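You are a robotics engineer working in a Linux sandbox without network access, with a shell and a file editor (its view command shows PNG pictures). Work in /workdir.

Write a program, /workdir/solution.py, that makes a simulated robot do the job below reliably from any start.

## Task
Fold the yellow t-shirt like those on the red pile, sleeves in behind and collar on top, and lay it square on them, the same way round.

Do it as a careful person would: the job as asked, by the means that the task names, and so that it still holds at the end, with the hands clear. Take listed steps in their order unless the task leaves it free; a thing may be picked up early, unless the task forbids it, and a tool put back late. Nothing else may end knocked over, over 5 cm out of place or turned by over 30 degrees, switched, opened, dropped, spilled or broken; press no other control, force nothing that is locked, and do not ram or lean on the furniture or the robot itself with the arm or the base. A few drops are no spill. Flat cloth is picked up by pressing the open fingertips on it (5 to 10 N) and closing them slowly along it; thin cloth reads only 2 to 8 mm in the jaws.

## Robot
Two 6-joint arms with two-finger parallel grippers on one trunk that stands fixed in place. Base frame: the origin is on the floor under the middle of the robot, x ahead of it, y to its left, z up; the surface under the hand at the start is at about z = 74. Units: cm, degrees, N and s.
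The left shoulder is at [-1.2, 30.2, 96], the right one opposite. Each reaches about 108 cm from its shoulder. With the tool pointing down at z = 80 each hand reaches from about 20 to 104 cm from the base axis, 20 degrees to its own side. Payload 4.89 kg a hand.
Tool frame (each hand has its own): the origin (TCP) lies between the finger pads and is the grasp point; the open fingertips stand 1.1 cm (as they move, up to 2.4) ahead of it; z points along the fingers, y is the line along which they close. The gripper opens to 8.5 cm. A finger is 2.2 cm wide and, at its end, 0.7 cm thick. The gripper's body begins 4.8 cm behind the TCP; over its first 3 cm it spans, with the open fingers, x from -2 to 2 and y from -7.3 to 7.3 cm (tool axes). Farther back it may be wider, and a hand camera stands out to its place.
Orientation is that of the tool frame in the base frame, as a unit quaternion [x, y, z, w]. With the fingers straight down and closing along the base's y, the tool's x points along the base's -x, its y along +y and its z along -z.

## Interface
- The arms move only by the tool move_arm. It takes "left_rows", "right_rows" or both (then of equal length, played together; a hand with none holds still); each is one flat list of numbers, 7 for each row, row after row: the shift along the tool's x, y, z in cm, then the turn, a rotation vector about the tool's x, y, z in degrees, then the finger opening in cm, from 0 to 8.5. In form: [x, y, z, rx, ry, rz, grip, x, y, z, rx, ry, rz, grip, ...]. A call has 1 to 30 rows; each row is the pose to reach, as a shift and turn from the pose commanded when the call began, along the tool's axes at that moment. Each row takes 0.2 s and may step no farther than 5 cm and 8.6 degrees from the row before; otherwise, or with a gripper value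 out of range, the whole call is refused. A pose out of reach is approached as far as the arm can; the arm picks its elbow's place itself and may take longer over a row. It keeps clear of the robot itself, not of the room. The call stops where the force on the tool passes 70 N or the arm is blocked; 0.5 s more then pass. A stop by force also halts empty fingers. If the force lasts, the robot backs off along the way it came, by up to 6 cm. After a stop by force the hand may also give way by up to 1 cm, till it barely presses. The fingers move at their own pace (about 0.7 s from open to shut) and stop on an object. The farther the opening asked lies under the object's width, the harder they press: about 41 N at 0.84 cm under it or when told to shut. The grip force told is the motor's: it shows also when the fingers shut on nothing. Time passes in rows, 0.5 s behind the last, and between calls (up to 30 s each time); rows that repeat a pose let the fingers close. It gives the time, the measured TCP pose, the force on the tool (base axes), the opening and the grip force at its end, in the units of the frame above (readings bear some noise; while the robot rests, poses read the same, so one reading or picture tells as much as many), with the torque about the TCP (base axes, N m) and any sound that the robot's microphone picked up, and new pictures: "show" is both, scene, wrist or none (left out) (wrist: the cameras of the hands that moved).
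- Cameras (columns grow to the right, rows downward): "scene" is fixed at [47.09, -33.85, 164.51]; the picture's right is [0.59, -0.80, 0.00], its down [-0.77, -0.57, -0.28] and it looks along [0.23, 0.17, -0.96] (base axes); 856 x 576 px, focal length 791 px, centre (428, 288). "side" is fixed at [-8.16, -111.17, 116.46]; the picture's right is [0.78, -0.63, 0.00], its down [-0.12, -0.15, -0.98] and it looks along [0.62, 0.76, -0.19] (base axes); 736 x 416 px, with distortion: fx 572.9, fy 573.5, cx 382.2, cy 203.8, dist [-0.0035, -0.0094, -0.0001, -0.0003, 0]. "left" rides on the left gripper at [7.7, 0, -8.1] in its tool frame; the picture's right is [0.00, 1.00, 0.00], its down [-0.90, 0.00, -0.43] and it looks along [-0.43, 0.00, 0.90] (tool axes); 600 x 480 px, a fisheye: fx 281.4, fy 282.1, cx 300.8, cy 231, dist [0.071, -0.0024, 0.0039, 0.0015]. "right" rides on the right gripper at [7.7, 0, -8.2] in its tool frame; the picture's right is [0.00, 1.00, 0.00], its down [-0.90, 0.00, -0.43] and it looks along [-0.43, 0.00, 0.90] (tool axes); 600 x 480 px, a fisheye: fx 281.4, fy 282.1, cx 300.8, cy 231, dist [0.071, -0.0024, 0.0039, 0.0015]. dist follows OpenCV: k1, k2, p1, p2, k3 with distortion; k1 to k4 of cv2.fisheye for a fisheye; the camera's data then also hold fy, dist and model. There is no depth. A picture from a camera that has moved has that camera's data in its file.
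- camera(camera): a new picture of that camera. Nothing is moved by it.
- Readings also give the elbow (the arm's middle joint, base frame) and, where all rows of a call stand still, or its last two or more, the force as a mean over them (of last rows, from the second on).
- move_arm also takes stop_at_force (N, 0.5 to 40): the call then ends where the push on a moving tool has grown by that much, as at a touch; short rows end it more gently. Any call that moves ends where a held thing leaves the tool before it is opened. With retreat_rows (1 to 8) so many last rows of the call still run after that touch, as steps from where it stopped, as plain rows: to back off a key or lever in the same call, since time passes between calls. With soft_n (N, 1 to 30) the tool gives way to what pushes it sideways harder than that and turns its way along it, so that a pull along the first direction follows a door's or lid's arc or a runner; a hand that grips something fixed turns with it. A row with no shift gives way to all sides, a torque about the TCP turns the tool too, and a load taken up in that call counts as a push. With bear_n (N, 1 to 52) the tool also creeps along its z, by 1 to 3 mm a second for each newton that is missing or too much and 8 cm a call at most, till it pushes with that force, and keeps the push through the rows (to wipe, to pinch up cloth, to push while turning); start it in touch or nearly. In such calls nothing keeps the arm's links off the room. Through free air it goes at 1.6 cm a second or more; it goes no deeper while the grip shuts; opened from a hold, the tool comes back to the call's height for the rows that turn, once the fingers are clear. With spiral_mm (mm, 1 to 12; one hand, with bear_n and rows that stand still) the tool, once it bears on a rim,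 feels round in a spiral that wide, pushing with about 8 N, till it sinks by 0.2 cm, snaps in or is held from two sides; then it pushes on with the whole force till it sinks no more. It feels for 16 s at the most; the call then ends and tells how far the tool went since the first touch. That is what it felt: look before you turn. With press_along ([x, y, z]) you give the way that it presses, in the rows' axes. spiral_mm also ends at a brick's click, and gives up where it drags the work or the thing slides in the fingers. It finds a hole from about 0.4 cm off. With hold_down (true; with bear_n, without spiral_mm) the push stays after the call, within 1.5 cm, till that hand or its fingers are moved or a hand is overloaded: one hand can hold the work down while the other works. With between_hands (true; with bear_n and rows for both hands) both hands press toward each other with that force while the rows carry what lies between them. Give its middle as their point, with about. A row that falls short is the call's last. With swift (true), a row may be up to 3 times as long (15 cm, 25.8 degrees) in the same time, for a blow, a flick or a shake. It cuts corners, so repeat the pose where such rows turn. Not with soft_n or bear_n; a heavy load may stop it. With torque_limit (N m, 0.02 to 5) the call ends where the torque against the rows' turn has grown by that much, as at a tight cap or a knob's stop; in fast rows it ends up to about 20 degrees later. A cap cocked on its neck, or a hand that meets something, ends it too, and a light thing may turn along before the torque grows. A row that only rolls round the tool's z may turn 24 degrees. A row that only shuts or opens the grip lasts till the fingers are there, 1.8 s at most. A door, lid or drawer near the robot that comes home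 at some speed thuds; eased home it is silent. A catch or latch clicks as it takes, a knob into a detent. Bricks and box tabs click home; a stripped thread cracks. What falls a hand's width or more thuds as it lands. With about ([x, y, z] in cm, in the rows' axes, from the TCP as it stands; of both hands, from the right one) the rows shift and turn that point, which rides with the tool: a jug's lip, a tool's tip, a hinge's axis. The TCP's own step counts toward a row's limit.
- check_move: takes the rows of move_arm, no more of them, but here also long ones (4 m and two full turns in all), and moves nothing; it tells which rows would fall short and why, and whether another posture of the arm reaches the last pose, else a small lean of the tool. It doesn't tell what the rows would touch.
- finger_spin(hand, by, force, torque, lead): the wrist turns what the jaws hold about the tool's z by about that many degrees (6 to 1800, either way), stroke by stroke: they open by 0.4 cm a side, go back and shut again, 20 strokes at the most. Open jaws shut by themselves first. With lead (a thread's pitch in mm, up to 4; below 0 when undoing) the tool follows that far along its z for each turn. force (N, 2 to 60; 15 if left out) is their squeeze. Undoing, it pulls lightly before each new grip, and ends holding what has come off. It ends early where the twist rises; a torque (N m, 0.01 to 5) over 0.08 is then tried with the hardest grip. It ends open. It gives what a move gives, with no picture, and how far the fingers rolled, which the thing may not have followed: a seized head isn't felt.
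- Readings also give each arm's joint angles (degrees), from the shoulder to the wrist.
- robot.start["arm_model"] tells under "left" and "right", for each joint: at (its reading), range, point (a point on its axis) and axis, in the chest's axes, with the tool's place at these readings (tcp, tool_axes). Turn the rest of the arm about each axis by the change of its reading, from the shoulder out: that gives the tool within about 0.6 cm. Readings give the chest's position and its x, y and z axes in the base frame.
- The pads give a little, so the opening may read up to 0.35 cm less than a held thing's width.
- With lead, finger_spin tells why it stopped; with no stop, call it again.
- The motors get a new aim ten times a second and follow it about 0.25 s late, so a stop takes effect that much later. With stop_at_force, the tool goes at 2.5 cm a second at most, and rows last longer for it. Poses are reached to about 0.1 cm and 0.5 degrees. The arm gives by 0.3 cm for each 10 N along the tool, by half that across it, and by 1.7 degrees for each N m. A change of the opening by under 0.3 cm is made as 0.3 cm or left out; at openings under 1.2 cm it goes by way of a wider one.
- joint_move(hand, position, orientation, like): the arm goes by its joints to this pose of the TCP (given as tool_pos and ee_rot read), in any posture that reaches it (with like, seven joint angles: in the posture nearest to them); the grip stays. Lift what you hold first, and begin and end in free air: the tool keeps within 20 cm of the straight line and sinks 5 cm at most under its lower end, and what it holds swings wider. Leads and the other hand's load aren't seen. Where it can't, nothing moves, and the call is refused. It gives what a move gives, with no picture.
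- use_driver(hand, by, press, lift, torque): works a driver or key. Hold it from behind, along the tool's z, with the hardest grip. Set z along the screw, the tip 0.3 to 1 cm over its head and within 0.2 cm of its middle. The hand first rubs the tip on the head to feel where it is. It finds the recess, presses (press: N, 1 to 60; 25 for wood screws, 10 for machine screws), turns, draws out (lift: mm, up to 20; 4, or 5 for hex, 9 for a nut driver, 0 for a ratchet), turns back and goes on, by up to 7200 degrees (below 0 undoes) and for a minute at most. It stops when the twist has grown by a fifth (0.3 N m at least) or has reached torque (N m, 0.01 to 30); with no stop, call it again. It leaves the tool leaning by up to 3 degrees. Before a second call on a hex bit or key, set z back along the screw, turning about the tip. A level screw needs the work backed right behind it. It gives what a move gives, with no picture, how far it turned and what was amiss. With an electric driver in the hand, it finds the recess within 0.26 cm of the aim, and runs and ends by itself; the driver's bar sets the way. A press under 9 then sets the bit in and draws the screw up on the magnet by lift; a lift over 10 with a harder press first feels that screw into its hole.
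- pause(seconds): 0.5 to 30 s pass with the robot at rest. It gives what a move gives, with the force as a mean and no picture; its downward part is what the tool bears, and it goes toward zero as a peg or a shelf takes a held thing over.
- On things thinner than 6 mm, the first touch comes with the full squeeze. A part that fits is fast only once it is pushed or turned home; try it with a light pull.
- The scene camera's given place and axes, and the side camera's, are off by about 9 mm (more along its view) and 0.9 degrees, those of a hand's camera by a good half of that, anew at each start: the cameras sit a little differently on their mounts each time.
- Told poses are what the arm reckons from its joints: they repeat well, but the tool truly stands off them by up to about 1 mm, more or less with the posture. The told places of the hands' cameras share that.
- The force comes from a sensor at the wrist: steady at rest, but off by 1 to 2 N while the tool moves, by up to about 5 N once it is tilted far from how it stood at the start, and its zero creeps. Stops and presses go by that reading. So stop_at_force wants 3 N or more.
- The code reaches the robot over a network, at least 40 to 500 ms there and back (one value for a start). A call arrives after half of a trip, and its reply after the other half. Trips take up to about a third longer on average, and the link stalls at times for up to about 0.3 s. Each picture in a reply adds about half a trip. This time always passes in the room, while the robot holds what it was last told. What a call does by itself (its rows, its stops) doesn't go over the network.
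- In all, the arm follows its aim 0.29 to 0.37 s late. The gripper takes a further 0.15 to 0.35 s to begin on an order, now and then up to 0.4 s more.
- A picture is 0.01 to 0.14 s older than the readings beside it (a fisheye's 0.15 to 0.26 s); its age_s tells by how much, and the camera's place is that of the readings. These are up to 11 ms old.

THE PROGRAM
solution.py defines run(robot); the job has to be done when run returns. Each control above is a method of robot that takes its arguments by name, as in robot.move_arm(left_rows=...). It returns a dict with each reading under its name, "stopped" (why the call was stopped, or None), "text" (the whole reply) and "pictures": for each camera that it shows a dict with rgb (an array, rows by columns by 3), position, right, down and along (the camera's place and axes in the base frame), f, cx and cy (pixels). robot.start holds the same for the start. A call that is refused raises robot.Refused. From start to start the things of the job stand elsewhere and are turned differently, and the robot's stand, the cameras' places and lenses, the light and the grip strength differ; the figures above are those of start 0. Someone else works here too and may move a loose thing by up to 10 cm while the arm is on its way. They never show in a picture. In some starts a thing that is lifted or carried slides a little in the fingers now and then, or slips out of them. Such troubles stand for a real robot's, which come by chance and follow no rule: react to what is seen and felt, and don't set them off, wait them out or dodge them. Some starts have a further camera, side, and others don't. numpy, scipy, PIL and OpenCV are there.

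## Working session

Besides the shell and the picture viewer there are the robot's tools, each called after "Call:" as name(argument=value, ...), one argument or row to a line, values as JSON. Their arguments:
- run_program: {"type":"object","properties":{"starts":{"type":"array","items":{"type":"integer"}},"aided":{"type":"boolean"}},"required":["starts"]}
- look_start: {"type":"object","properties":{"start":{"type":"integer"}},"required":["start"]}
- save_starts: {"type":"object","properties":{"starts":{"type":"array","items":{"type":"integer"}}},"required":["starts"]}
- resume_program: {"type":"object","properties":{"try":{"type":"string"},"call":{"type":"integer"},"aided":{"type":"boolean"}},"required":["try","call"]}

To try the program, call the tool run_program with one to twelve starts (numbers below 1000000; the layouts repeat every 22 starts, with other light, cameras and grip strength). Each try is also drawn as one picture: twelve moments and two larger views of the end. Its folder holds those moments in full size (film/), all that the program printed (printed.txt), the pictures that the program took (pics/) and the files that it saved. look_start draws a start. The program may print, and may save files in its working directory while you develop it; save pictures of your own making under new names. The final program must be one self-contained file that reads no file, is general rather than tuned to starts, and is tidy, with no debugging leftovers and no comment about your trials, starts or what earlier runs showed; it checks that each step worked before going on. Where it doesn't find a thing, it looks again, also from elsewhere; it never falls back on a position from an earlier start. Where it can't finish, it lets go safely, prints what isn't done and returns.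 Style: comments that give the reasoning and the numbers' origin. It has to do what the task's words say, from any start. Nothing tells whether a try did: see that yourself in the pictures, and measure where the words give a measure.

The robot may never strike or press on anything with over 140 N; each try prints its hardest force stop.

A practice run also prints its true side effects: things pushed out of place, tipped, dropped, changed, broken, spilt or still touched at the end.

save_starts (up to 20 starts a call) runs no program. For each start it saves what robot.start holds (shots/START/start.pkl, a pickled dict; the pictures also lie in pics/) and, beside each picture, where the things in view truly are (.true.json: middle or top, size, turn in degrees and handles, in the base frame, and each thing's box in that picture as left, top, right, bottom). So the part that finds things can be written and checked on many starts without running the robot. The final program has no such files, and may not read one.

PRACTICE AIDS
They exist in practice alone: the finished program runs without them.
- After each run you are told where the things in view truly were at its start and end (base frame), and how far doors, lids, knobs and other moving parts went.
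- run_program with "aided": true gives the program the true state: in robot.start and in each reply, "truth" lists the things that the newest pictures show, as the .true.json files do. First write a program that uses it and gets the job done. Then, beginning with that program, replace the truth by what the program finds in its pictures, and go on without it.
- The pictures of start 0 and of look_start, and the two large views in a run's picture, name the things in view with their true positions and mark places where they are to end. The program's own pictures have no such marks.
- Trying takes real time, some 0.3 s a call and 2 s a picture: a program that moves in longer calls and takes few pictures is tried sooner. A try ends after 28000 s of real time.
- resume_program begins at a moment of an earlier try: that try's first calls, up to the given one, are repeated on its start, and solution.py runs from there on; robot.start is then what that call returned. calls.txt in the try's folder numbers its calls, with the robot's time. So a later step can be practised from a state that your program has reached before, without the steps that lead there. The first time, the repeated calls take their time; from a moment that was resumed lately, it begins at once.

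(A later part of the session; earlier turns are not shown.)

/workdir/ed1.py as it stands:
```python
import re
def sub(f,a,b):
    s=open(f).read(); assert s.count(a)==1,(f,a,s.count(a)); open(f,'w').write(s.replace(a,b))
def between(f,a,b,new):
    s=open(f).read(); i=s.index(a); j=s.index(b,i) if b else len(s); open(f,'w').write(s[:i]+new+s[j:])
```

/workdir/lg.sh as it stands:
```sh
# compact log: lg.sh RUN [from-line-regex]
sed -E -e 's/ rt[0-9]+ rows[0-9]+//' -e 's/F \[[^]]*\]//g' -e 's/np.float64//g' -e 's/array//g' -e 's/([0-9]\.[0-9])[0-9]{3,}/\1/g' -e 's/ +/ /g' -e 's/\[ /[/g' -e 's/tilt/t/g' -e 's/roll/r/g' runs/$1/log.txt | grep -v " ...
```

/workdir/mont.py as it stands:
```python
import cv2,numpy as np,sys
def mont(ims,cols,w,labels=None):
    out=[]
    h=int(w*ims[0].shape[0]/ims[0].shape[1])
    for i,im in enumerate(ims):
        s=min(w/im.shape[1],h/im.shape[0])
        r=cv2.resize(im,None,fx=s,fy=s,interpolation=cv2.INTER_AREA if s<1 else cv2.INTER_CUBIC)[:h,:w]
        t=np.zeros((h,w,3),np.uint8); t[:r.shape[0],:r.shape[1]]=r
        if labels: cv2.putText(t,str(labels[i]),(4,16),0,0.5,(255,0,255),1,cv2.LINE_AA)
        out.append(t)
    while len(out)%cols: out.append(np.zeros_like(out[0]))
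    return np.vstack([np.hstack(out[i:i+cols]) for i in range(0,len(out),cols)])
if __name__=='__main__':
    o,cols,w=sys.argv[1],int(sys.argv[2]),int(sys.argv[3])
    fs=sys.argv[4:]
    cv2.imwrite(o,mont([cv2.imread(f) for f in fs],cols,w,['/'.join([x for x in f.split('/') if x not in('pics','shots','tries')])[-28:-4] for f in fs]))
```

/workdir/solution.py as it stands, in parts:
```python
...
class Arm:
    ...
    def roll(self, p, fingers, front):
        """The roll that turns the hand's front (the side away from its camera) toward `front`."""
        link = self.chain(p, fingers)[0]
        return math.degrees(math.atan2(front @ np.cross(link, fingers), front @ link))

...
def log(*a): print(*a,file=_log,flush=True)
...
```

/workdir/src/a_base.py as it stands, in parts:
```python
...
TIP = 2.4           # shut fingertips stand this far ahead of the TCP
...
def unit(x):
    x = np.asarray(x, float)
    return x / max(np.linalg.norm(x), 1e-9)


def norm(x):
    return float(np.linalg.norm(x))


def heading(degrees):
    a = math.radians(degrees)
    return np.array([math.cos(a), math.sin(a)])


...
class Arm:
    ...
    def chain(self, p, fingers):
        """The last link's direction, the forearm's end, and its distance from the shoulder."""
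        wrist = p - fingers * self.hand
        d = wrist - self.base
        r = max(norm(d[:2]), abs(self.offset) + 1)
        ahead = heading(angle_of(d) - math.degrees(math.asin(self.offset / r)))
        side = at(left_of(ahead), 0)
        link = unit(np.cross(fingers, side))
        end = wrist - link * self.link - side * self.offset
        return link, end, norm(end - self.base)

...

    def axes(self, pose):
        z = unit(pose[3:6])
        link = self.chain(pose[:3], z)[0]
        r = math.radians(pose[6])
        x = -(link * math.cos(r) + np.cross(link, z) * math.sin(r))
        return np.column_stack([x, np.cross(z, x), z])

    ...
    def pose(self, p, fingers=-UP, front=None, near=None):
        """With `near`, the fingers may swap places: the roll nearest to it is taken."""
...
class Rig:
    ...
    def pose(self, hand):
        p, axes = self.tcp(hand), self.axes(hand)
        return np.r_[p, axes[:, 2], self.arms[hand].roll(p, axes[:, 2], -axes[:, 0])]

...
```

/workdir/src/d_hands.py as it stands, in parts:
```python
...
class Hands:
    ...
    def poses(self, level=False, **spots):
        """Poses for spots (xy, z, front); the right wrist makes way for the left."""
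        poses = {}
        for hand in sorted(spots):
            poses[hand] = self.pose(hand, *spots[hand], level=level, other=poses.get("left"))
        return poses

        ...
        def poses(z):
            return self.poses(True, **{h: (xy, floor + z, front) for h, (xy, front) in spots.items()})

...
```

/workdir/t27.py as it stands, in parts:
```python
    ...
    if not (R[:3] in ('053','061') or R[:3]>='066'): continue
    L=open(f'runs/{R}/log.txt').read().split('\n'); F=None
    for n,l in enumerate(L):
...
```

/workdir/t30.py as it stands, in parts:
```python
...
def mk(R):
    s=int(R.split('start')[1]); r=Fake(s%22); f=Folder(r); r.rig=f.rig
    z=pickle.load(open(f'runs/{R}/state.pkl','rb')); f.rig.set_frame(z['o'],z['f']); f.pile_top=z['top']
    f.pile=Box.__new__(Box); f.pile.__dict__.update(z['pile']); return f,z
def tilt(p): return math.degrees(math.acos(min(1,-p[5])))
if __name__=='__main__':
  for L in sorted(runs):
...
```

View /workdir/v/a.png

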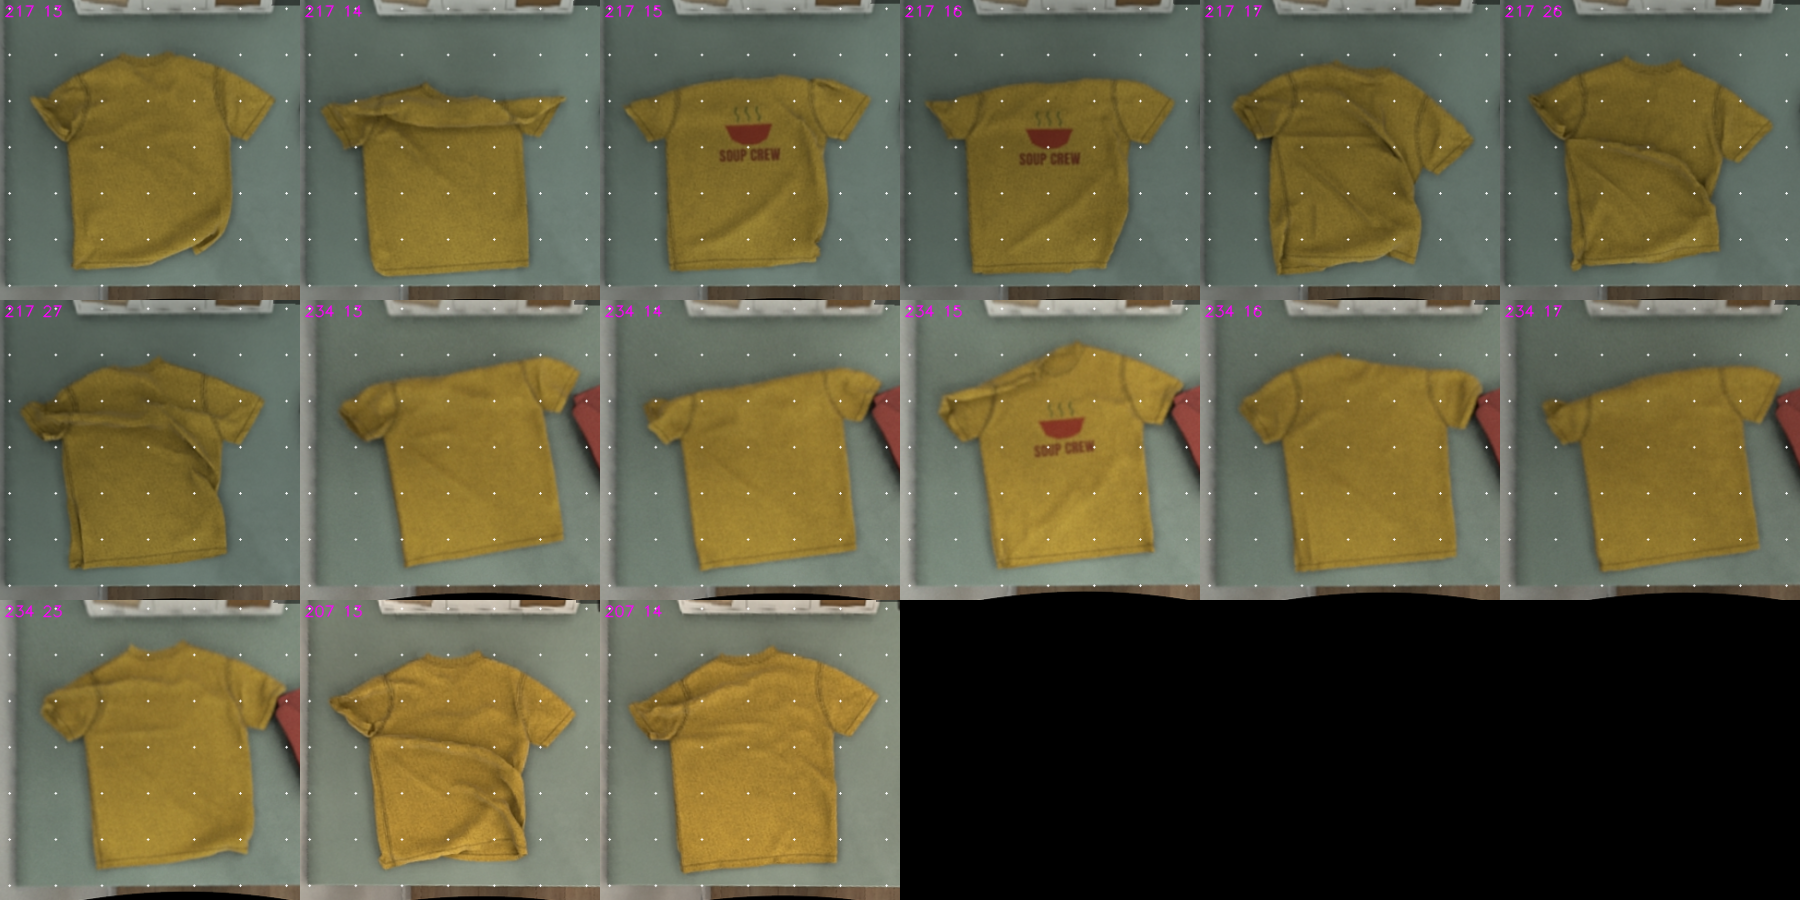

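```bash
cd /workdir && python3 - <<'E'
import glob,re,numpy as np
n=lambda s:[float(x) for x in re.findall(r'-?\d+\.?\d*(?:e-?\d+)?',s.replace('np.float64',''))]
for R in sorted(glob.glob('runs/05[0-3]_*')+glob.glob('runs/061_*')+glob.glob('runs/06[678]_*')):
    try: L=open(R+'/log.txt').read().split('\n')
    except: continue
    o=[];src=None;prev='';sh=None;heap=False
    for l in L:
        if l.startswith('third'): heap=True
        if l.startswith('shift'):
            sh=n(l)[0]
            m=re.search(r' r \[([^\]]*)\] tilt(\d+) roll(-?\d+)',prev); u=n(m[1])[0]
            src='H' if heap else ('W%s'%m[2] if u<25 else 'F'); heap=False
        if l.startswith('layout') and src and ('True' in l or 'False' in l):
            v=n(l); o.append('%s:%.1f/%.1f,%.1f%s'%(src,v[3],v[5],v[7],'u' if 'True' in l else '')); src=None
        if re.match(r't\d',l): prev=l
    if o: print(R[5:].replace('_start','s'),'L%d'%(int(R.split('start')[1])%22),'sh',sh,' '.join(o))
E
for r in 050_start119 053_start151 061_start160 066_start177; do grep -A3 "LAYING = " runs/$r/solution.py; done
```

```text
050s119 L9 sh 2.0 H:0.7/0.8,0.6 H:1.3/5.8,6.5u F:1.4/1.0,1.8
050s124 L14 sh 4.0 H:0.9/1.1,0.7 H:0.8/4.5,4.0u F:1.6/0.9,1.4 F:0.6/1.3,4.9u F:0.8/1.2,3.9 H:2.5/2.7,4.4u F:1.7/2.3,2.0 F:2.8/3.9,5.3u F:0.7/0.5,2.1 H:0.5/7.5,15.7 W42:1.9/2.0,6.4 F:0.7/2.0,2.4u
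050s129 L19 sh 3.5 H:1.1/0.8,1.3 H:1.1/1.6,1.5 H:3.8/8.4,8.6 F:3.6/4.1,5.4u F:0.8/1.4,6.2 W42:1.1/1.6,6.1 W43:0.7/1.4,5.0 W42:0.7/2.0,5.4 W42:0.8/2.2,5.0 F:1.5/1.8,4.2u W42:3.6/6.9,9.3u W42:3.9/7.8,10.1u W42:4.2/8.1,11.3u W42:4.4/8.1,10.9u W42:4.2/9.0,11.6u W39:3.8/9.8,12.2u W42:3.7/9.4,12.4u W42:3.8/8.3,11.6u W42:3.5/7.5,10.1u W42:3.4/4.3,5.7u F:0.5/1.0,2.8
050s130 L20 sh 0.5 H:0.6/1.3,0.7
051s119 L9 sh 2.0 H:0.8/0.7,1.4
051s124 L14 sh 3.5 H:0.8/1.3,0.6
051s129 L19 sh 3.5 H:0.6/1.1,0.5
051s130 L20 sh 0.5 H:0.6/1.5,2.8 W42:0.8/0.6,1.8
052s116 L6 sh 0.0 H:1.3/0.8,2.6
052s124 L14 sh 4.0 H:1.3/1.2,0.9
052s129 L19 sh 3.5 H:0.7/1.5,2.6
052s130 L20 sh 0.5 H:0.6/1.3,0.6
053s138 L6 sh 0.0 H:0.7/1.4,0.4
053s143 L11 sh 0.0 H:0.7/1.3,0.6 F:0.5/0.4,2.5u F:0.6/1.2,0.8
053s146 L14 sh 4.0 H:0.7/0.7,0.8
053s151 L19 sh 4.5 H:0.6/1.3,1.2 F:0.6/1.1,0.7u F:0.6/0.5,0.9
061s160 L6 sh 0.0 H:0.6/1.6,0.5
061s165 L11 sh 0.0 H:0.7/0.9,0.7
061s168 L14 sh 4.5 H:1.7/2.3,2.3 W43:1.3/0.9,1.6
061s174 L20 sh 1.0 H:0.6/1.6,2.8 W45:0.9/0.8,3.2 W42:0.8/0.9,2.5
066s176 L0 sh 0.0 H:0.7/1.7,0.9 H:0.5/3.5,3.2 W29:0.6/2.3,0.8 W18:0.7/1.8,0.7 W15:0.6/1.0,1.0
066s177 L1 sh 0.0 H:0.8/2.3,2.7 W33:1.0/0.9,1.1
066s181 L5 sh 0.0 H:1.0/1.4,0.3 H:0.6/1.2,0.4
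066s183 L7 sh 0.0 H:0.5/1.4,0.6
066s184 L8 sh 0.0 H:0.6/0.9,0.4 H:0.6/2.2,2.5 W30:0.6/0.7,0.8
066s186 L10 sh 0.0 H:0.9/0.9,1.5
066s189 L13 sh 0.0 H:0.5/0.5,0.9
066s197 L21 sh 0.0 H:0.6/1.2,0.6 H:0.5/0.8,0.8
067s198 L0 sh 0.0 H:0.5/1.7,2.6 W27:0.8/0.8,0.9
067s200 L2 sh 0.5 H:1.1/0.8,1.4 H:0.7/0.7,1.0
067s203 L5 sh 0.0 H:0.9/1.6,1.2
067s206 L8 sh 0.0 H:0.8/0.9,0.6
067s209 L11 sh 0.0 H:0.8/1.6,3.6 W36:1.3/1.3,3.0 W30:1.1/0.7,1.4
067s211 L13 sh 0.0 H:0.7/2.0,0.8
067s212 L14 sh 4.0 H:0.8/2.9,4.2 W45:1.3/1.6,3.4 W42:0.7/2.0,4.6 W42:0.9/2.2,4.7 W39:0.8/2.0,3.0 W42:1.1/1.3,2.4 W39:3.1/5.2,5.9 F:1.1/2.3,4.1u
067s219 L21 sh 0.0 H:1.8/2.1,2.6 W27:0.6/1.2,0.7
068s207 L9 sh 3.0 H:0.8/2.7,2.6 W42:1.0/1.2,0.8
068s217 L19 sh 2.5 H:0.7/1.0,4.8 W42:2.6/6.6,7.2 F:1.9/5.1,6.8u W42:2.6/5.2,6.5u F:0.9/2.3,5.3 H:0.6/2.8,5.5 W42:1.0/3.3,3.7
068s218 L20 sh 0.5 H:0.5/3.4,5.7 W42:0.7/0.9,1.2
068s225 L5 sh 0.0 H:0.6/1.6,1.5
068s234 L14 sh 4.5 H:2.3/6.3,7.1 W42:2.6/7.6,7.8 F:2.6/0.9,1.0u F:2.3/1.3,1.8 W42:2.2/5.8,6.4 H:3.7/10.6,9.0u F:0.6/1.1,1.4
068s256 L14 sh 3.5 H:0.6/2.4,3.4 W42:3.6/6.9,7.8 F:2.5/5.7,9.7u W42:3.2/5.4,7.4u F:0.7/3.8,7.5 H:0.8/3.4,5.8 W42:1.6/9.2,9.8 W42:1.4/7.1,8.5 W42:1.5/5.4,7.4 W42:1.9/6.4,8.3 W42:1.8/8.0,10.5 W42:1.5/8.0,9.9 W42:0.7/5.4,6.6 F:2.9/6.4,6.5u
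    LAYING = np.array([((44, 12, 49), (50, 46.5, 57)), ((50, 14, 47), (60, 48, 54)), ((47, 13, 35), (53, 47.5, 42)),
                       ((36, 10.5, 21), (38, 45.5, 27)), ((24, 8, 9), (22, 43, 12)), ((17, 7, 4), (12, 42, 5)),
                       ((12.5, 6, 2.5), (5.2, 41, 2.5))])

    LAYING = np.array([((46, 12, 47), (53, 45.5, 57)), ((59, 12, 42), (70, 44, 54)), ((53, 12.5, 32), (56, 46.5, 42)),
                       ((39, 10.5, 20), (39, 45.3, 27)), ((25, 8, 9), (22, 43, 12)), ((17, 7, 4), (12, 42, 5)),
                       ((12.5, 6, 2.5), (5.2, 41, 2.5))])

    LAYING = np.array([((46, 12, 47), (53, 45.5, 57)), ((59, 12, 42), (70, 44, 54)), ((53, 12.5, 32), (56, 46.5, 42)),
                       ((39, 10.5, 20), (39, 45.3, 27)), ((26, 8, 9), (22, 43, 12)), ((18.5, 7, 4), (12, 42, 5)),
                       ((14, 6.3, 2.5), (5.2, 41, 2.5))])

    LAYING = np.array([((46, 12, 47), (53, 45.5, 57)), ((59, 12, 42), (70, 44, 54)), ((53, 12.5, 32), (56, 46.5, 42)),
                       ((39, 10.5, 20), (39, 45.3, 27)), ((26, 8, 9), (22, 43, 12)), ((18.5, 7, 4), (12, 42, 5)),
                       ((14, 6.3, 2.5), (5.2, 41, 2.5))])
```

```bash
cd /workdir && for r in 051_start124 052_start124 053_start146 061_start168 052_start129 053_start151 051_start119; do echo == $r; sh lg.sh $r 260 | grep -E "^(layout|fold|widths|packet|strip|final|TROUBLE)"; done; diff <(sed -n '/^class Spreader/,/^class Folder/p' runs/053_start146/solution.py) <(sed -n '/^class Spreader/,/^class Folder/p' runs/067_start212/solution.py); python3 - <<'E'
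import glob,cv2,numpy as np
from mont import mont
ims=[];lab=[]
for R in ('051_start124','052_start124','053_start146','061_start168'):
    fs=sorted(glob.glob(f'runs/{R}/top*.png'),key=lambda f:int(f.split('top')[1][:-4]))
    for f in fs[10:]:
        im=cv2.imread(f)
        if im.shape[:2]==(360,520):
            b,g,r=[im[...,k].astype(float)+2 for k in range(3)]
            if ((b/g<0.5)&(r/g<1.8)&(g>40)).sum()>25*700: ims.append(im[0:360,10:370]); lab.append(R[:3]+R[9:]+' '+f[-6:-4])
cv2.imwrite('v/a.png',mont(ims,6,300,lab))
E
```

```text
== 051_start124
layout [18.5 -11.2] 63.4 3.8 {-1: (28.0), 1: (28.9)} {-1: (12.0), 1: (11.4)} False 349.0
layout [31.2 3. ] 90.3 0.8 {-1: (1.3), 1: (0.5)} {-1: (26.2), 1: (24.9)} False 1715.72
fold {'left': (([46. , 4.8]), ([-0., 1.])), 'right': (([52.7, 38.7]), ([-1., -0.]))} {'left': (6.0), 'right': (10.8)} {'left': 0.0, 'right': (0.9)} 4.0
layout [33.1 2.9] 90.0 {-1: (0.5)} {-1: (25.3)} {'left': (9.4), 'right': (8.2)} {'left': (9.0), 'right': (10.4)}
fold {'left': (([17.7, 4.9]), ([-0.2, 1. ])), 'right': (([9.2, 38.5]), ([-0.6, 0.8]))} {'left': (7.1), 'right': (10.5)} {'left': 0.0, 'right': (1.0)} 0.0
strip [33. 26.4] 88.0 17.9 48.0 1.1 -1.9
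packet [33.6 6.5] 87.1 18.0 20.9 0.5 edge 0.2 4.6 16.2
final [-1.8 -0.4 -0.7 1.2] -2.1 0.5 -4.8 1.5
== 052_start124
layout [18.6 -11.3] 63.4 3.8 {-1: (28.2), 1: (29.0)} {-1: (12.0), 1: (11.2)} False 344.28
layout [32.7 3.2] 91.6 1.2 {-1: (1.2), 1: (0.9)} {-1: (25.8), 1: (24.9)} False 1673.84
fold {'left': (([47.4, 5.3]), ([-0., 1.])), 'right': (([54.3, 41.2]), ([-1., -0.]))} {'left': (6.7), 'right': (12.6)} {'left': 0.0, 'right': (-0.8)} 3.3
layout [34.9 2.4] 92.3 {-1: (0.8)} {-1: (25.3)} {'left': (8.4), 'right': (8.1)} {'left': (8.3), 'right': (9.6)}
fold {'left': (([19.6, 4.1]), ([-0., 1.])), 'right': (([9.6, 35.6]), ([-0.4, 0.9]))} {'left': (6.4), 'right': (12.5)} {'left': 0.0, 'right': (1.0)} 0.0
strip [33. 26.1] 95.1 17.3 46.7 0.7 -1.5
TROUBLE the sides aren't folded to the pile's width 
layout [35.9 2.4] 94.3 4.7 {-1: (7.5), 1: (9.5)} {-1: (10.5), 1: (7.9)} False 794.32
== 053_start146
layout [17.9 -12.1] 63.9 4.3 {-1: (28.3), 1: (28.8)} {-1: (11.5), 1: (12.0)} False 349.4
layout [31.7 2.4] 90.4 0.7 {-1: (0.6), 1: (0.7)} {-1: (25.6), 1: (24.6)} False 1666.04
fold {'left': (([46.5, 4.2]), ([-0., 1.])), 'right': (([52.1, 38.3]), ([-1., -0.]))} {'left': (6.5), 'right': (9.5)} {'left': 0.0, 'right': (0.7)} 3.1
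layout [34.3 2.4] 91.4 {-1: (0.5)} {-1: (25.3)} {'left': (8.2), 'right': (8.2)} {'left': (9.1), 'right': (10.2)}
fold {'left': (([19.9, 3.5]), ([-0., 1.])), 'right': (([9.5, 38. ]), ([-0.7, 0.7]))} {'left': (4.0), 'right': (11.2)} {'left': 0.0, 'right': (-0.0)} 0.0
strip [32.4 25.6] 90.6 18.5 47.1 0.5 -1.5
widths -1.8 -1.3
packet [33.5 6.6] 90.0 18.4 22.1 0.5 edge -0.6 4.2 17.8
final [-1.3 -0.6 1. 1.5] -1.8 2.5 -1.7 1.5
== 061_start168
layout [18.7 -12. ] 64.4 4.6 {-1: (28.4), 1: (28.7)} {-1: (11.5), 1: (12.1)} False 349.16
layout [35.9 3.6] 95.4 1.6 {-1: (2.3), 1: (2.3)} {-1: (26.1), 1: (26.6)} False 1639.36
layout [36.7 4.4] 97.9 1.2 {-1: (0.8), 1: (1.5)} {-1: (26.4), 1: (27.4)} False 1732.48
fold {'left': (([51.2, 8.1]), ([-0.1, 1. ])), 'right': (([57.4, 45. ]), ([-0.1, 1. ]))} {'left': (6.5), 'right': (15.4)} {'left': 0.0, 'right': (-0.8)} 3.9
layout [38.2 4.2] 92.4 {-1: (0.7)} {-1: (27.5)} {'left': (10.7), 'right': (8.3)} {'left': (9.1), 'right': (9.6)}
fold {'left': (([24.2, 5.2]), ([-0., 1.])), 'right': (([10.6, 37.2]), ([-0.5, 0.8]))} {'left': (5.9), 'right': (14.2)} {'left': 0.0, 'right': (1.0)} 0.0
strip [36.3 27.9] 96.3 18.8 47.1 0.6 -2.8
widths -1.9 -1.3
packet [38.4 7. ] 94.3 18.4 22.3 0.6 edge -0.6 3.9 18.3
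final [-1.2 -0.7 0.5 0.4] -1.9 0.9 -0.7 1.25
== 052_start129
layout [-3.4 0.3] 44.9 6.1 {-1: (29.1), 1: (28.9)} {-1: (10.3), 1: (13.3)} False 341.72
layout [29.9 1.9] 88.7 0.6 {-1: (1.4), 1: (2.6)} {-1: (26.0), 1: (25.1)} False 1614.4
fold {'left': (([44.7, 3.2]), ([0., 1.])), 'right': (([54.4, 35. ]), ([0., 1.]))} {'left': (6.7), 'right': (13.6)} {'left': 0.0, 'right': (1.0)} 8.0
layout [37.1 1.3] 87.8 {-1: (0.5)} {-1: (25.7)} {'left': (9.2), 'right': (9.2)} {'left': (8.3), 'right': (9.6)}
fold {'left': (([22.8, 3.8]), ([0., 1.])), 'right': (([14. , 36.8]), ([-0.1, 1. ]))} {'left': (6.4), 'right': (13.4)} {'left': 0.0, 'right': (1.0)} 0.0
strip [37. 24.6] 91.3 18.2 47.4 1.3 -1.8
packet [37.5 7.3] 89.8 19.5 20.8 0.3 edge 0.6 4.1 16.6
final [-0.9 -0.4 -0.1 0.3] -1.3 0.2 0.5 0.0
== 053_start151
layout [-4.3 -1.5] 44.7 5.8 {-1: (29.1), 1: (29.2)} {-1: (10.2), 1: (13.4)} False 346.24
layout [32.6 4.3] 90.8 0.6 {-1: (1.3), 1: (1.1)} {-1: (26.7), 1: (26.8)} False 1785.0
layout [30.4 2.1] 86.2 0.5 {-1: (1.1), 1: (0.6)} {-1: (26.7), 1: (27.2)} True 1761.96
layout [28.9 1.2] 83.3 0.5 {-1: (0.5), 1: (0.8)} {-1: (26.3), 1: (27.1)} False 1761.12
fold {'left': (([43.8, 1.1]), ([0.1, 1. ])), 'right': (([58.5, 32.7]), ([0.1, 1. ]))} {'left': (6.5), 'right': (14.5)} {'left': 0.0, 'right': (1.0)} 8.0
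layout [35.6 0.6] 80.1 {-1: (0.5)} {-1: (25.9)} {'left': (9.7), 'right': (10.2)} {'left': (9.1), 'right': (10.2)}
fold {'left': (([21.7, 4.4]), ([0.2, 1. ])), 'right': (([17.4, 39.2]), ([-0., 1.]))} {'left': (5.3), 'right': (12.6)} {'left': 0.0, 'right': (1.0)} 0.0
strip [38.8 23.2] 82.5 19.9 48.2 1.1 -1.5
widths 0.9 -0.0
packet [37.8 5.6] 85.0 20.7 22.5 0.7 edge -1.1 4.9 17.5
final [-0.9 0.4 0.5 -0.6] -0.5 -0.0 2.4 0.75
== 051_start119
layout [45. -9.7] 117.4 3.7 {-1: (28.0), 1: (28.4)} {-1: (10.3), 1: (11.2)} False 336.92
layout [29.3 4.5] 90.7 0.7 {-1: (0.7), 1: (1.4)} {-1: (25.0), 1: (23.7)} False 1670.76
fold {'left': (([44.1, 6.4]), ([-0., 1.])), 'right': (([50.8, 41.7]), ([-0., 1.]))} {'left': (6.0), 'right': (11.1)} {'left': 0.0, 'right': (-0.4)} 8.0
layout [35.5 4.6] 88.7 {-1: (0.4)} {-1: (24.7)} {'left': (10.9), 'right': (10.1)} {'left': (9.0), 'right': (10.4)}
fold {'left': (([21. , 6.4]), ([0., 1.])), 'right': (([12.9, 38.6]), ([-0.2, 1. ]))} {'left': (6.7), 'right': (10.9)} {'left': 0.0, 'right': (1.0)} 0.0
strip [36.7 27.9] 94.0 19.2 46.8 0.9 -2.3
packet [35.8 5.9] 93.4 20.8 21.5 0.3 edge -0.2 5.0 16.4
final [-0.4 -0.6 -0.5 1.5] -0.9 1.0 3.2 0.5
16,17c16,17
<                        ((39, 10.5, 20), (39, 45.3, 27)), ((25, 8, 9), (22, 43, 12)), ((17, 7, 4), (12, 42, 5)),
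<                        ((12.5, 6, 2.5), (5.2, 41, 2.5))])
---
>                        ((39, 10.5, 20), (39, 45.3, 27)), ((26, 8, 9), (22, 43, 12)), ((18.5, 7, 4), (12, 42, 5)),
>                        ((14, 6.3, 2.5), (5.2, 41, 2.5))])
228,229c228,234
<         log("shift", shift)  # DEV
<         steps = [step(*spots) for spots in self.LAYING + shift]
---
>         ways = self.LAYING + shift
>         # Laid 7 degrees aslant, the far cuff comes 5.5 cm farther back, which may take it past a near pile.
>         straight, aslant = self.pile.beyond(ways[-1, 1, :2] + np.array([(46.7, -2.5), (46.5, 3)]))
>         if straight < min(aslant - 1, 2 * FINGER):
>             ways[3:, 0] += (4.2, 1.3, 0)
>         log("shift", shift, straight, aslant)  # DEV
>         steps = [step(*spots) for spots in ways]
```

View /workdir/v/a.png

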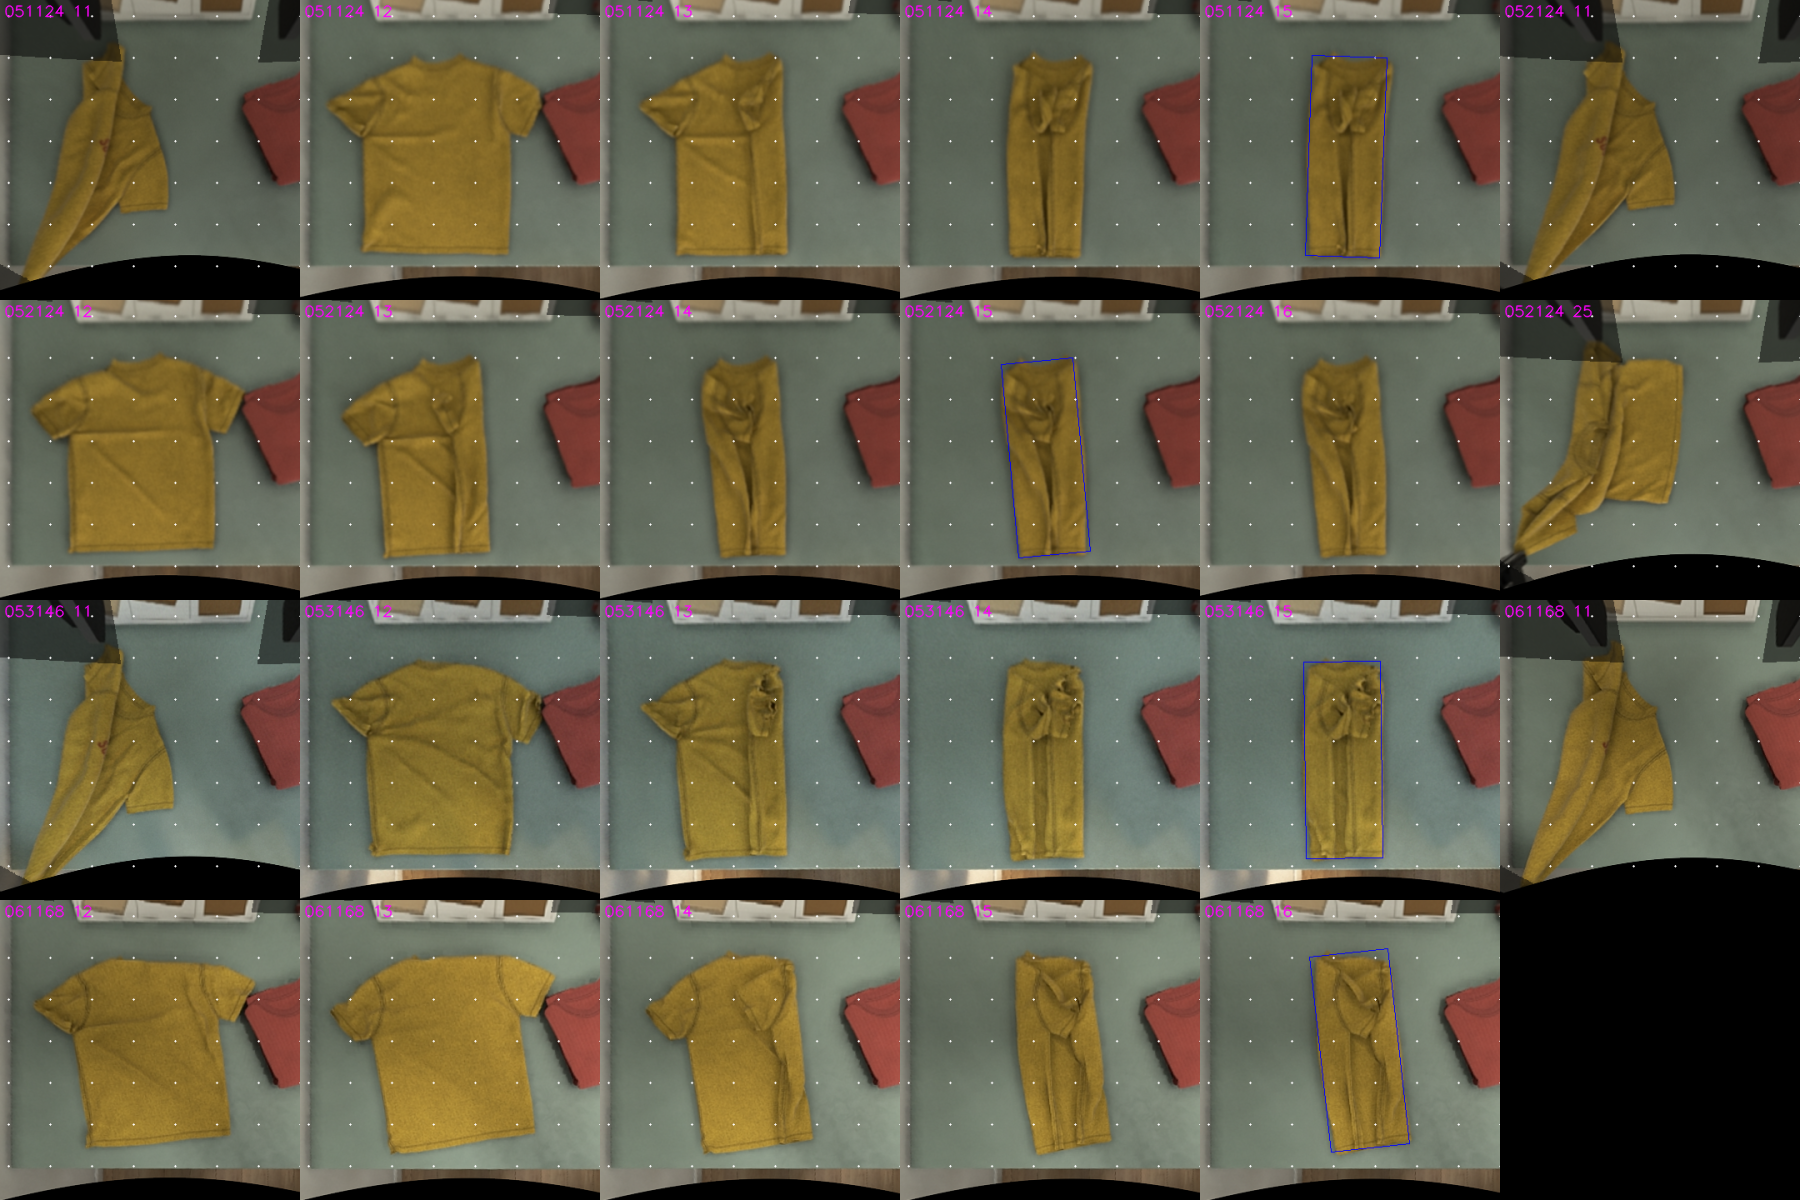

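```bash
cd /workdir && cat > e.py <<'E'
from ed1 import sub, between
A='src/a_base.py'
sub(A,'''        """The last link's direction, the forearm's end, and its distance from the shoulder."""''',
'''        """The last link's direction, the forearm's end, its distance from the shoulder, and the elbow's axis."""''')
sub(A,"return link, end, norm(end - self.base)","return link, end, norm(end - self.base), side")
sub(A,'''    def axes(self, pose):
        z = unit''','''    def bones(self, pose):
        """Points along the middle of the links, from the TCP to the shoulder; the upper arm is offset like the hand."""
        p, fingers = pose[:3], unit(pose[3:6])
        link, end, span, side = self.chain(p, fingers)
        way = unit(end - self.base)
        along = min(self.upper, (span ** 2 + self.upper ** 2 - self.fore ** 2) / (2 * span))
        elbow = self.base + along * way + math.sqrt(self.upper ** 2 - along ** 2) * np.cross(way, side)
        aside = side * self.offset
        joints = np.array([p, p - fingers * self.hand, end + aside, end, elbow, elbow + aside, self.base + aside])
        return np.linspace(joints[:-1], joints[1:], 9).reshape(-1, 3)

    def axes(self, pose):
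        z = unit''')
E
python3 e.py; cat > t34.py <<'E'
from t30 import *
from scipy.spatial.distance import cdist
import dev
dev.note=lambda *a:None; dev.log=lambda *a:None
def gap(f,l,r):
    d=cdist(f.arms['left'].bones(l),f.arms['right'].bones(r)); i,j=np.unravel_index(d.argmin(),d.shape); return round(d.min(),1),(i%6,i//6),(j%6,j//6)
def P(f,h,tip,fingers): fingers=unit(fingers); return np.r_[np.array(tip)-TIP*fingers,fingers,0]
if __name__=='__main__':
  # elbow check
  f,z=mk('068_start210'); print(f.rig.right.bones(f.rig.pose('right'))[4],(np.array(f.rig.robot.start['right_elbow'])-z['o'])@z['f'],f.rig.left.bones(f.rig.pose('left'))[4],(np.array(f.rig.robot.start['left_elbow'])-z['o'])@z['f'])
  for R,lt,ltcp,rt,rtcp in (('068_start210',(55.7,12.3,44.1),(55,10.6,45.5),(65.5,44.7,54.2),(65.6,44.4,56.6)),('068_start213',(56,12.1,43.9),(55.4,10.3,45.5),(65.7,44.6,54),(65.7,44.4,56.4)),('068_start217',(22.8,4.7,8.6),(22.8,4.4,10.9),(12.3,36.1,8.9),(12.3,34.6,10.8))):
    f,z=mk(R); l=P(f,'left',lt,np.subtract(lt,ltcp)); r=P(f,'right',rt,np.subtract(rt,rtcp)); print('blocked',R,gap(f,l,r))
  for R in sorted(glob.glob('runs/06[1678]_*')+glob.glob('runs/05[123]_*')):
    R=R[5:]
    try: f,z=mk(R)
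    except Exception: continue
    L=open(f'runs/{R}/log.txt').read().split('\n'); o=[]
    n=lambda s:[float(x) for x in re.findall(r'-?\d+\.?\d*(?:e-?\d+)?',s.replace('np.float64',''))]
    for l in L:
        if l.startswith('shift'):
            w=f.LAYING+n(l)[:3]; s=f.poses(left=(w[1,0,:2],w[1,0,2]),right=(w[1,1,:2],w[1,1,2],heading(95))); hi=gap(f,s['left'],s['right'])
            s=f.poses(left=(w[-1,0,:2],w[-1,0,2]),right=(w[-1,1,:2],w[-1,1,2],heading(95))); lo=gap(f,s['left'],s['right'])
            if not o: o+=['hi',hi[0],'lo',lo[0]]
        if l.startswith('fold'):
            v=n(l); g=[]
            for zz in (10,3,0):
                s=f.poses(True,left=(np.array(v[0:2]),zz,np.array(v[2:4])),right=(np.array(v[4:6]),zz,np.array(v[6:8]))); g.append(gap(f,s['left'],s['right']))
            o+=['fold',*[x[0] for x in g]]
            if v[0]<30: o+=[g[0][1:]]
    print(R,*o)
E
python3 t34.py | sed 's/np.[a-z]*64//g'
```

```text
[ 80.27 -36.64  62.48] [ 79.53 -36.79  62.47] [ 16.74 -70.52  62.63] [ 17.38 -70.39  62.66]
blocked 068_start210 ((15.3), ((0), (4)), ((5), (1)))
blocked 068_start213 ((14.3), ((0), (4)), ((5), (1)))
blocked 068_start217 ((11.8), ((0), (4)), ((2), (0)))
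051_start119 hi 18.3 lo 21.5 fold 25.4 27.1 27.9 fold 16.5 15.6 15.6 (((0), (4)), ((2), (0)))
051_start124 hi 18.6 lo 20.9 fold 26.2 27.7 28.4 fold 19.0 19.0 19.0 (((0), (3)), ((2), (0)))
051_start129 hi 18.4 lo 20.9 fold 24.1 25.7 26.5 fold 13.2 13.4 13.4 (((0), (4)), ((2), (0)))
051_start130 hi 18.7 lo 21.1 fold 26.7 26.7 26.7 fold 12.1 12.1 12.1 (((0), (5)), ((2), (0)))
052_start116 hi 17.0 lo 22.3 fold 25.7 27.1 27.7 fold 16.6 17.8 17.8 (((0), (7)), ((2), (0)))
052_start124 hi 18.4 lo 20.9 fold 25.0 26.5 27.3 fold 13.5 13.5 12.7 (((0), (4)), ((2), (0)))
052_start129 hi 18.4 lo 20.9 fold 28.0 26.9 26.9 fold 13.4 14.5 13.5 (((0), (5)), ((2), (0)))
052_start130 hi 18.7 lo 21.1 fold 27.3 27.3 27.3 fold 16.8 17.8 17.8 (((0), (5)), ((2), (0)))
053_start138 hi 16.7 lo 22.3 fold 28.5 28.5 28.5 fold 20.4 21.6 21.6 (((0), (6)), ((2), (0)))
053_start143 hi 15.7 lo 22.9 fold 27.5 27.5 27.5 fold 21.2 22.5 22.5 (((0), (6)), ((2), (0)))
053_start146 hi 18.3 lo 21.2 fold 25.4 27.1 27.8 fold 20.0 20.0 20.0 (((0), (4)), ((2), (0)))
053_start151 hi 18.2 lo 21.9 fold 29.2 29.2 28.0 fold 16.8 16.8 16.8 (((0), (5)), ((2), (0)))
061_start160 hi 16.7 lo 22.5 fold 27.8 28.1 28.1 fold 17.1 18.2 18.2 (((0), (6)), ((2), (0)))
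061_start165 hi 16.9 lo 22.4 fold 26.6 27.4 27.4 fold 17.6 18.7 18.7 (((0), (7)), ((2), (0)))
061_start168 hi 18.3 lo 21.9 fold 20.9 22.9 23.8 fold 15.3 14.6 14.6 (((0), (4)), ((2), (0)))
061_start174 hi 18.8 lo 21.0 fold 28.4 28.4 28.4 fold 13.0 13.0 13.0 (((0), (5)), ((2), (0)))
066_start176 hi 16.5 lo 22.3 fold 26.5 27.6 28.1 fold 18.8 20.0 20.0 (((0), (7)), ((2), (0))) fold 28.2 28.2 28.2 fold 27.9 27.9 27.9 fold 27.6 27.6 27.6 fold 17.7 18.7 18.7 (((0), (7)), ((2), (0)))
066_start177 hi 17.0 lo 21.7 fold 29.1 29.1 29.1 fold 15.6 16.8 16.8 (((0), (6)), ((2), (0)))
066_start181 hi 16.7 lo 22.3 fold 27.5 28.0 28.0 fold 17.5 18.6 18.6 (((0), (7)), ((2), (0))) fold 27.0 27.4 27.4 fold 15.3 16.4 16.4 (((0), (6)), ((2), (0)))
066_start183 hi 16.8 lo 21.7 fold 27.1 27.1 25.9 fold 14.3 14.3 14.3 (((0), (5)), ((2), (0)))
066_start184 hi 16.8 lo 22.3 fold 26.6 26.6 26.6 fold 16.4 17.5 17.5 (((0), (6)), ((2), (0))) fold 27.2 27.2 27.2 fold 15.3 16.5 16.5 (((0), (6)), ((2), (0)))
066_start186 hi 16.9 lo 21.8 fold 27.2 27.4 27.4 fold 19.9 19.9 19.9 (((0), (4)), ((2), (0)))
066_start189 hi 16.7 lo 22.3 fold 26.9 28.1 28.5 fold 18.8 20.0 20.0 (((0), (7)), ((2), (0)))
066_start197 hi 16.1 lo 23.1 fold 27.3 27.3 27.3 fold 22.6 22.6 23.9 (((0), (4)), ((2), (0))) fold 26.7 27.4 27.4 fold 17.5 18.6 18.6 (((0), (6)), ((2), (0)))
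067_start198 hi 16.5 lo 22.3 fold 25.6 27.0 27.5 fold 17.2 18.3 18.3 (((0), (7)), ((2), (0)))
067_start200 hi 18.7 lo 21.2 fold 27.5 27.5 27.5 fold 10.9 11.8 10.9 (((0), (5)), ((2), (0))) fold 27.5 27.5 27.5 fold 14.1 15.1 15.1 (((0), (5)), ((2), (0)))
067_start203 hi 16.2 lo 22.8 fold 26.3 27.6 27.6 fold 18.8 20.0 20.0 (((0), (7)), ((2), (0)))
067_start206 hi 16.9 lo 22.3 fold 26.4 27.6 26.8 fold 16.0 17.1 17.1 (((0), (6)), ((2), (0)))
067_start209 hi 16.7 lo 22.2 fold 28.0 28.6 28.6 fold 17.8 19.1 19.1 (((0), (7)), ((2), (0)))
067_start211 hi 17.0 lo 21.7 fold 27.8 28.5 28.5 fold 18.9 18.9 20.1 (((0), (7)), ((2), (0)))
067_start212 hi 18.9 lo 21.5
067_start219 hi 16.4 lo 22.2 fold 27.7 27.7 27.7 fold 18.5 19.8 19.8 (((0), (4)), ((2), (0)))
068_start207 hi 18.2 lo 21.1 fold 24.8 26.4 27.2 fold 15.3 15.3 15.3 (((0), (5)), ((2), (0)))
068_start210 hi 13.6 lo 23.3
068_start213 hi 13.5 lo 23.3
068_start217 hi 18.4 lo 21.2 fold 25.8 27.3 27.9
068_start218 hi 18.7 lo 21.2 fold 28.5 28.5 28.5 fold 11.6 12.4 11.6 (((0), (5)), ((2), (0)))
068_start225 hi 17.6 lo 21.9 fold 26.5 26.5 26.5 fold 15.2 15.2 15.2 (((0), (6)), ((2), (0)))
068_start234 hi 19.0 lo 21.7 fold 23.6 25.4 26.3 fold 14.8 13.9 13.9 (((0), (4)), ((2), (0)))
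068_start256 hi 18.8 lo 21.5
```

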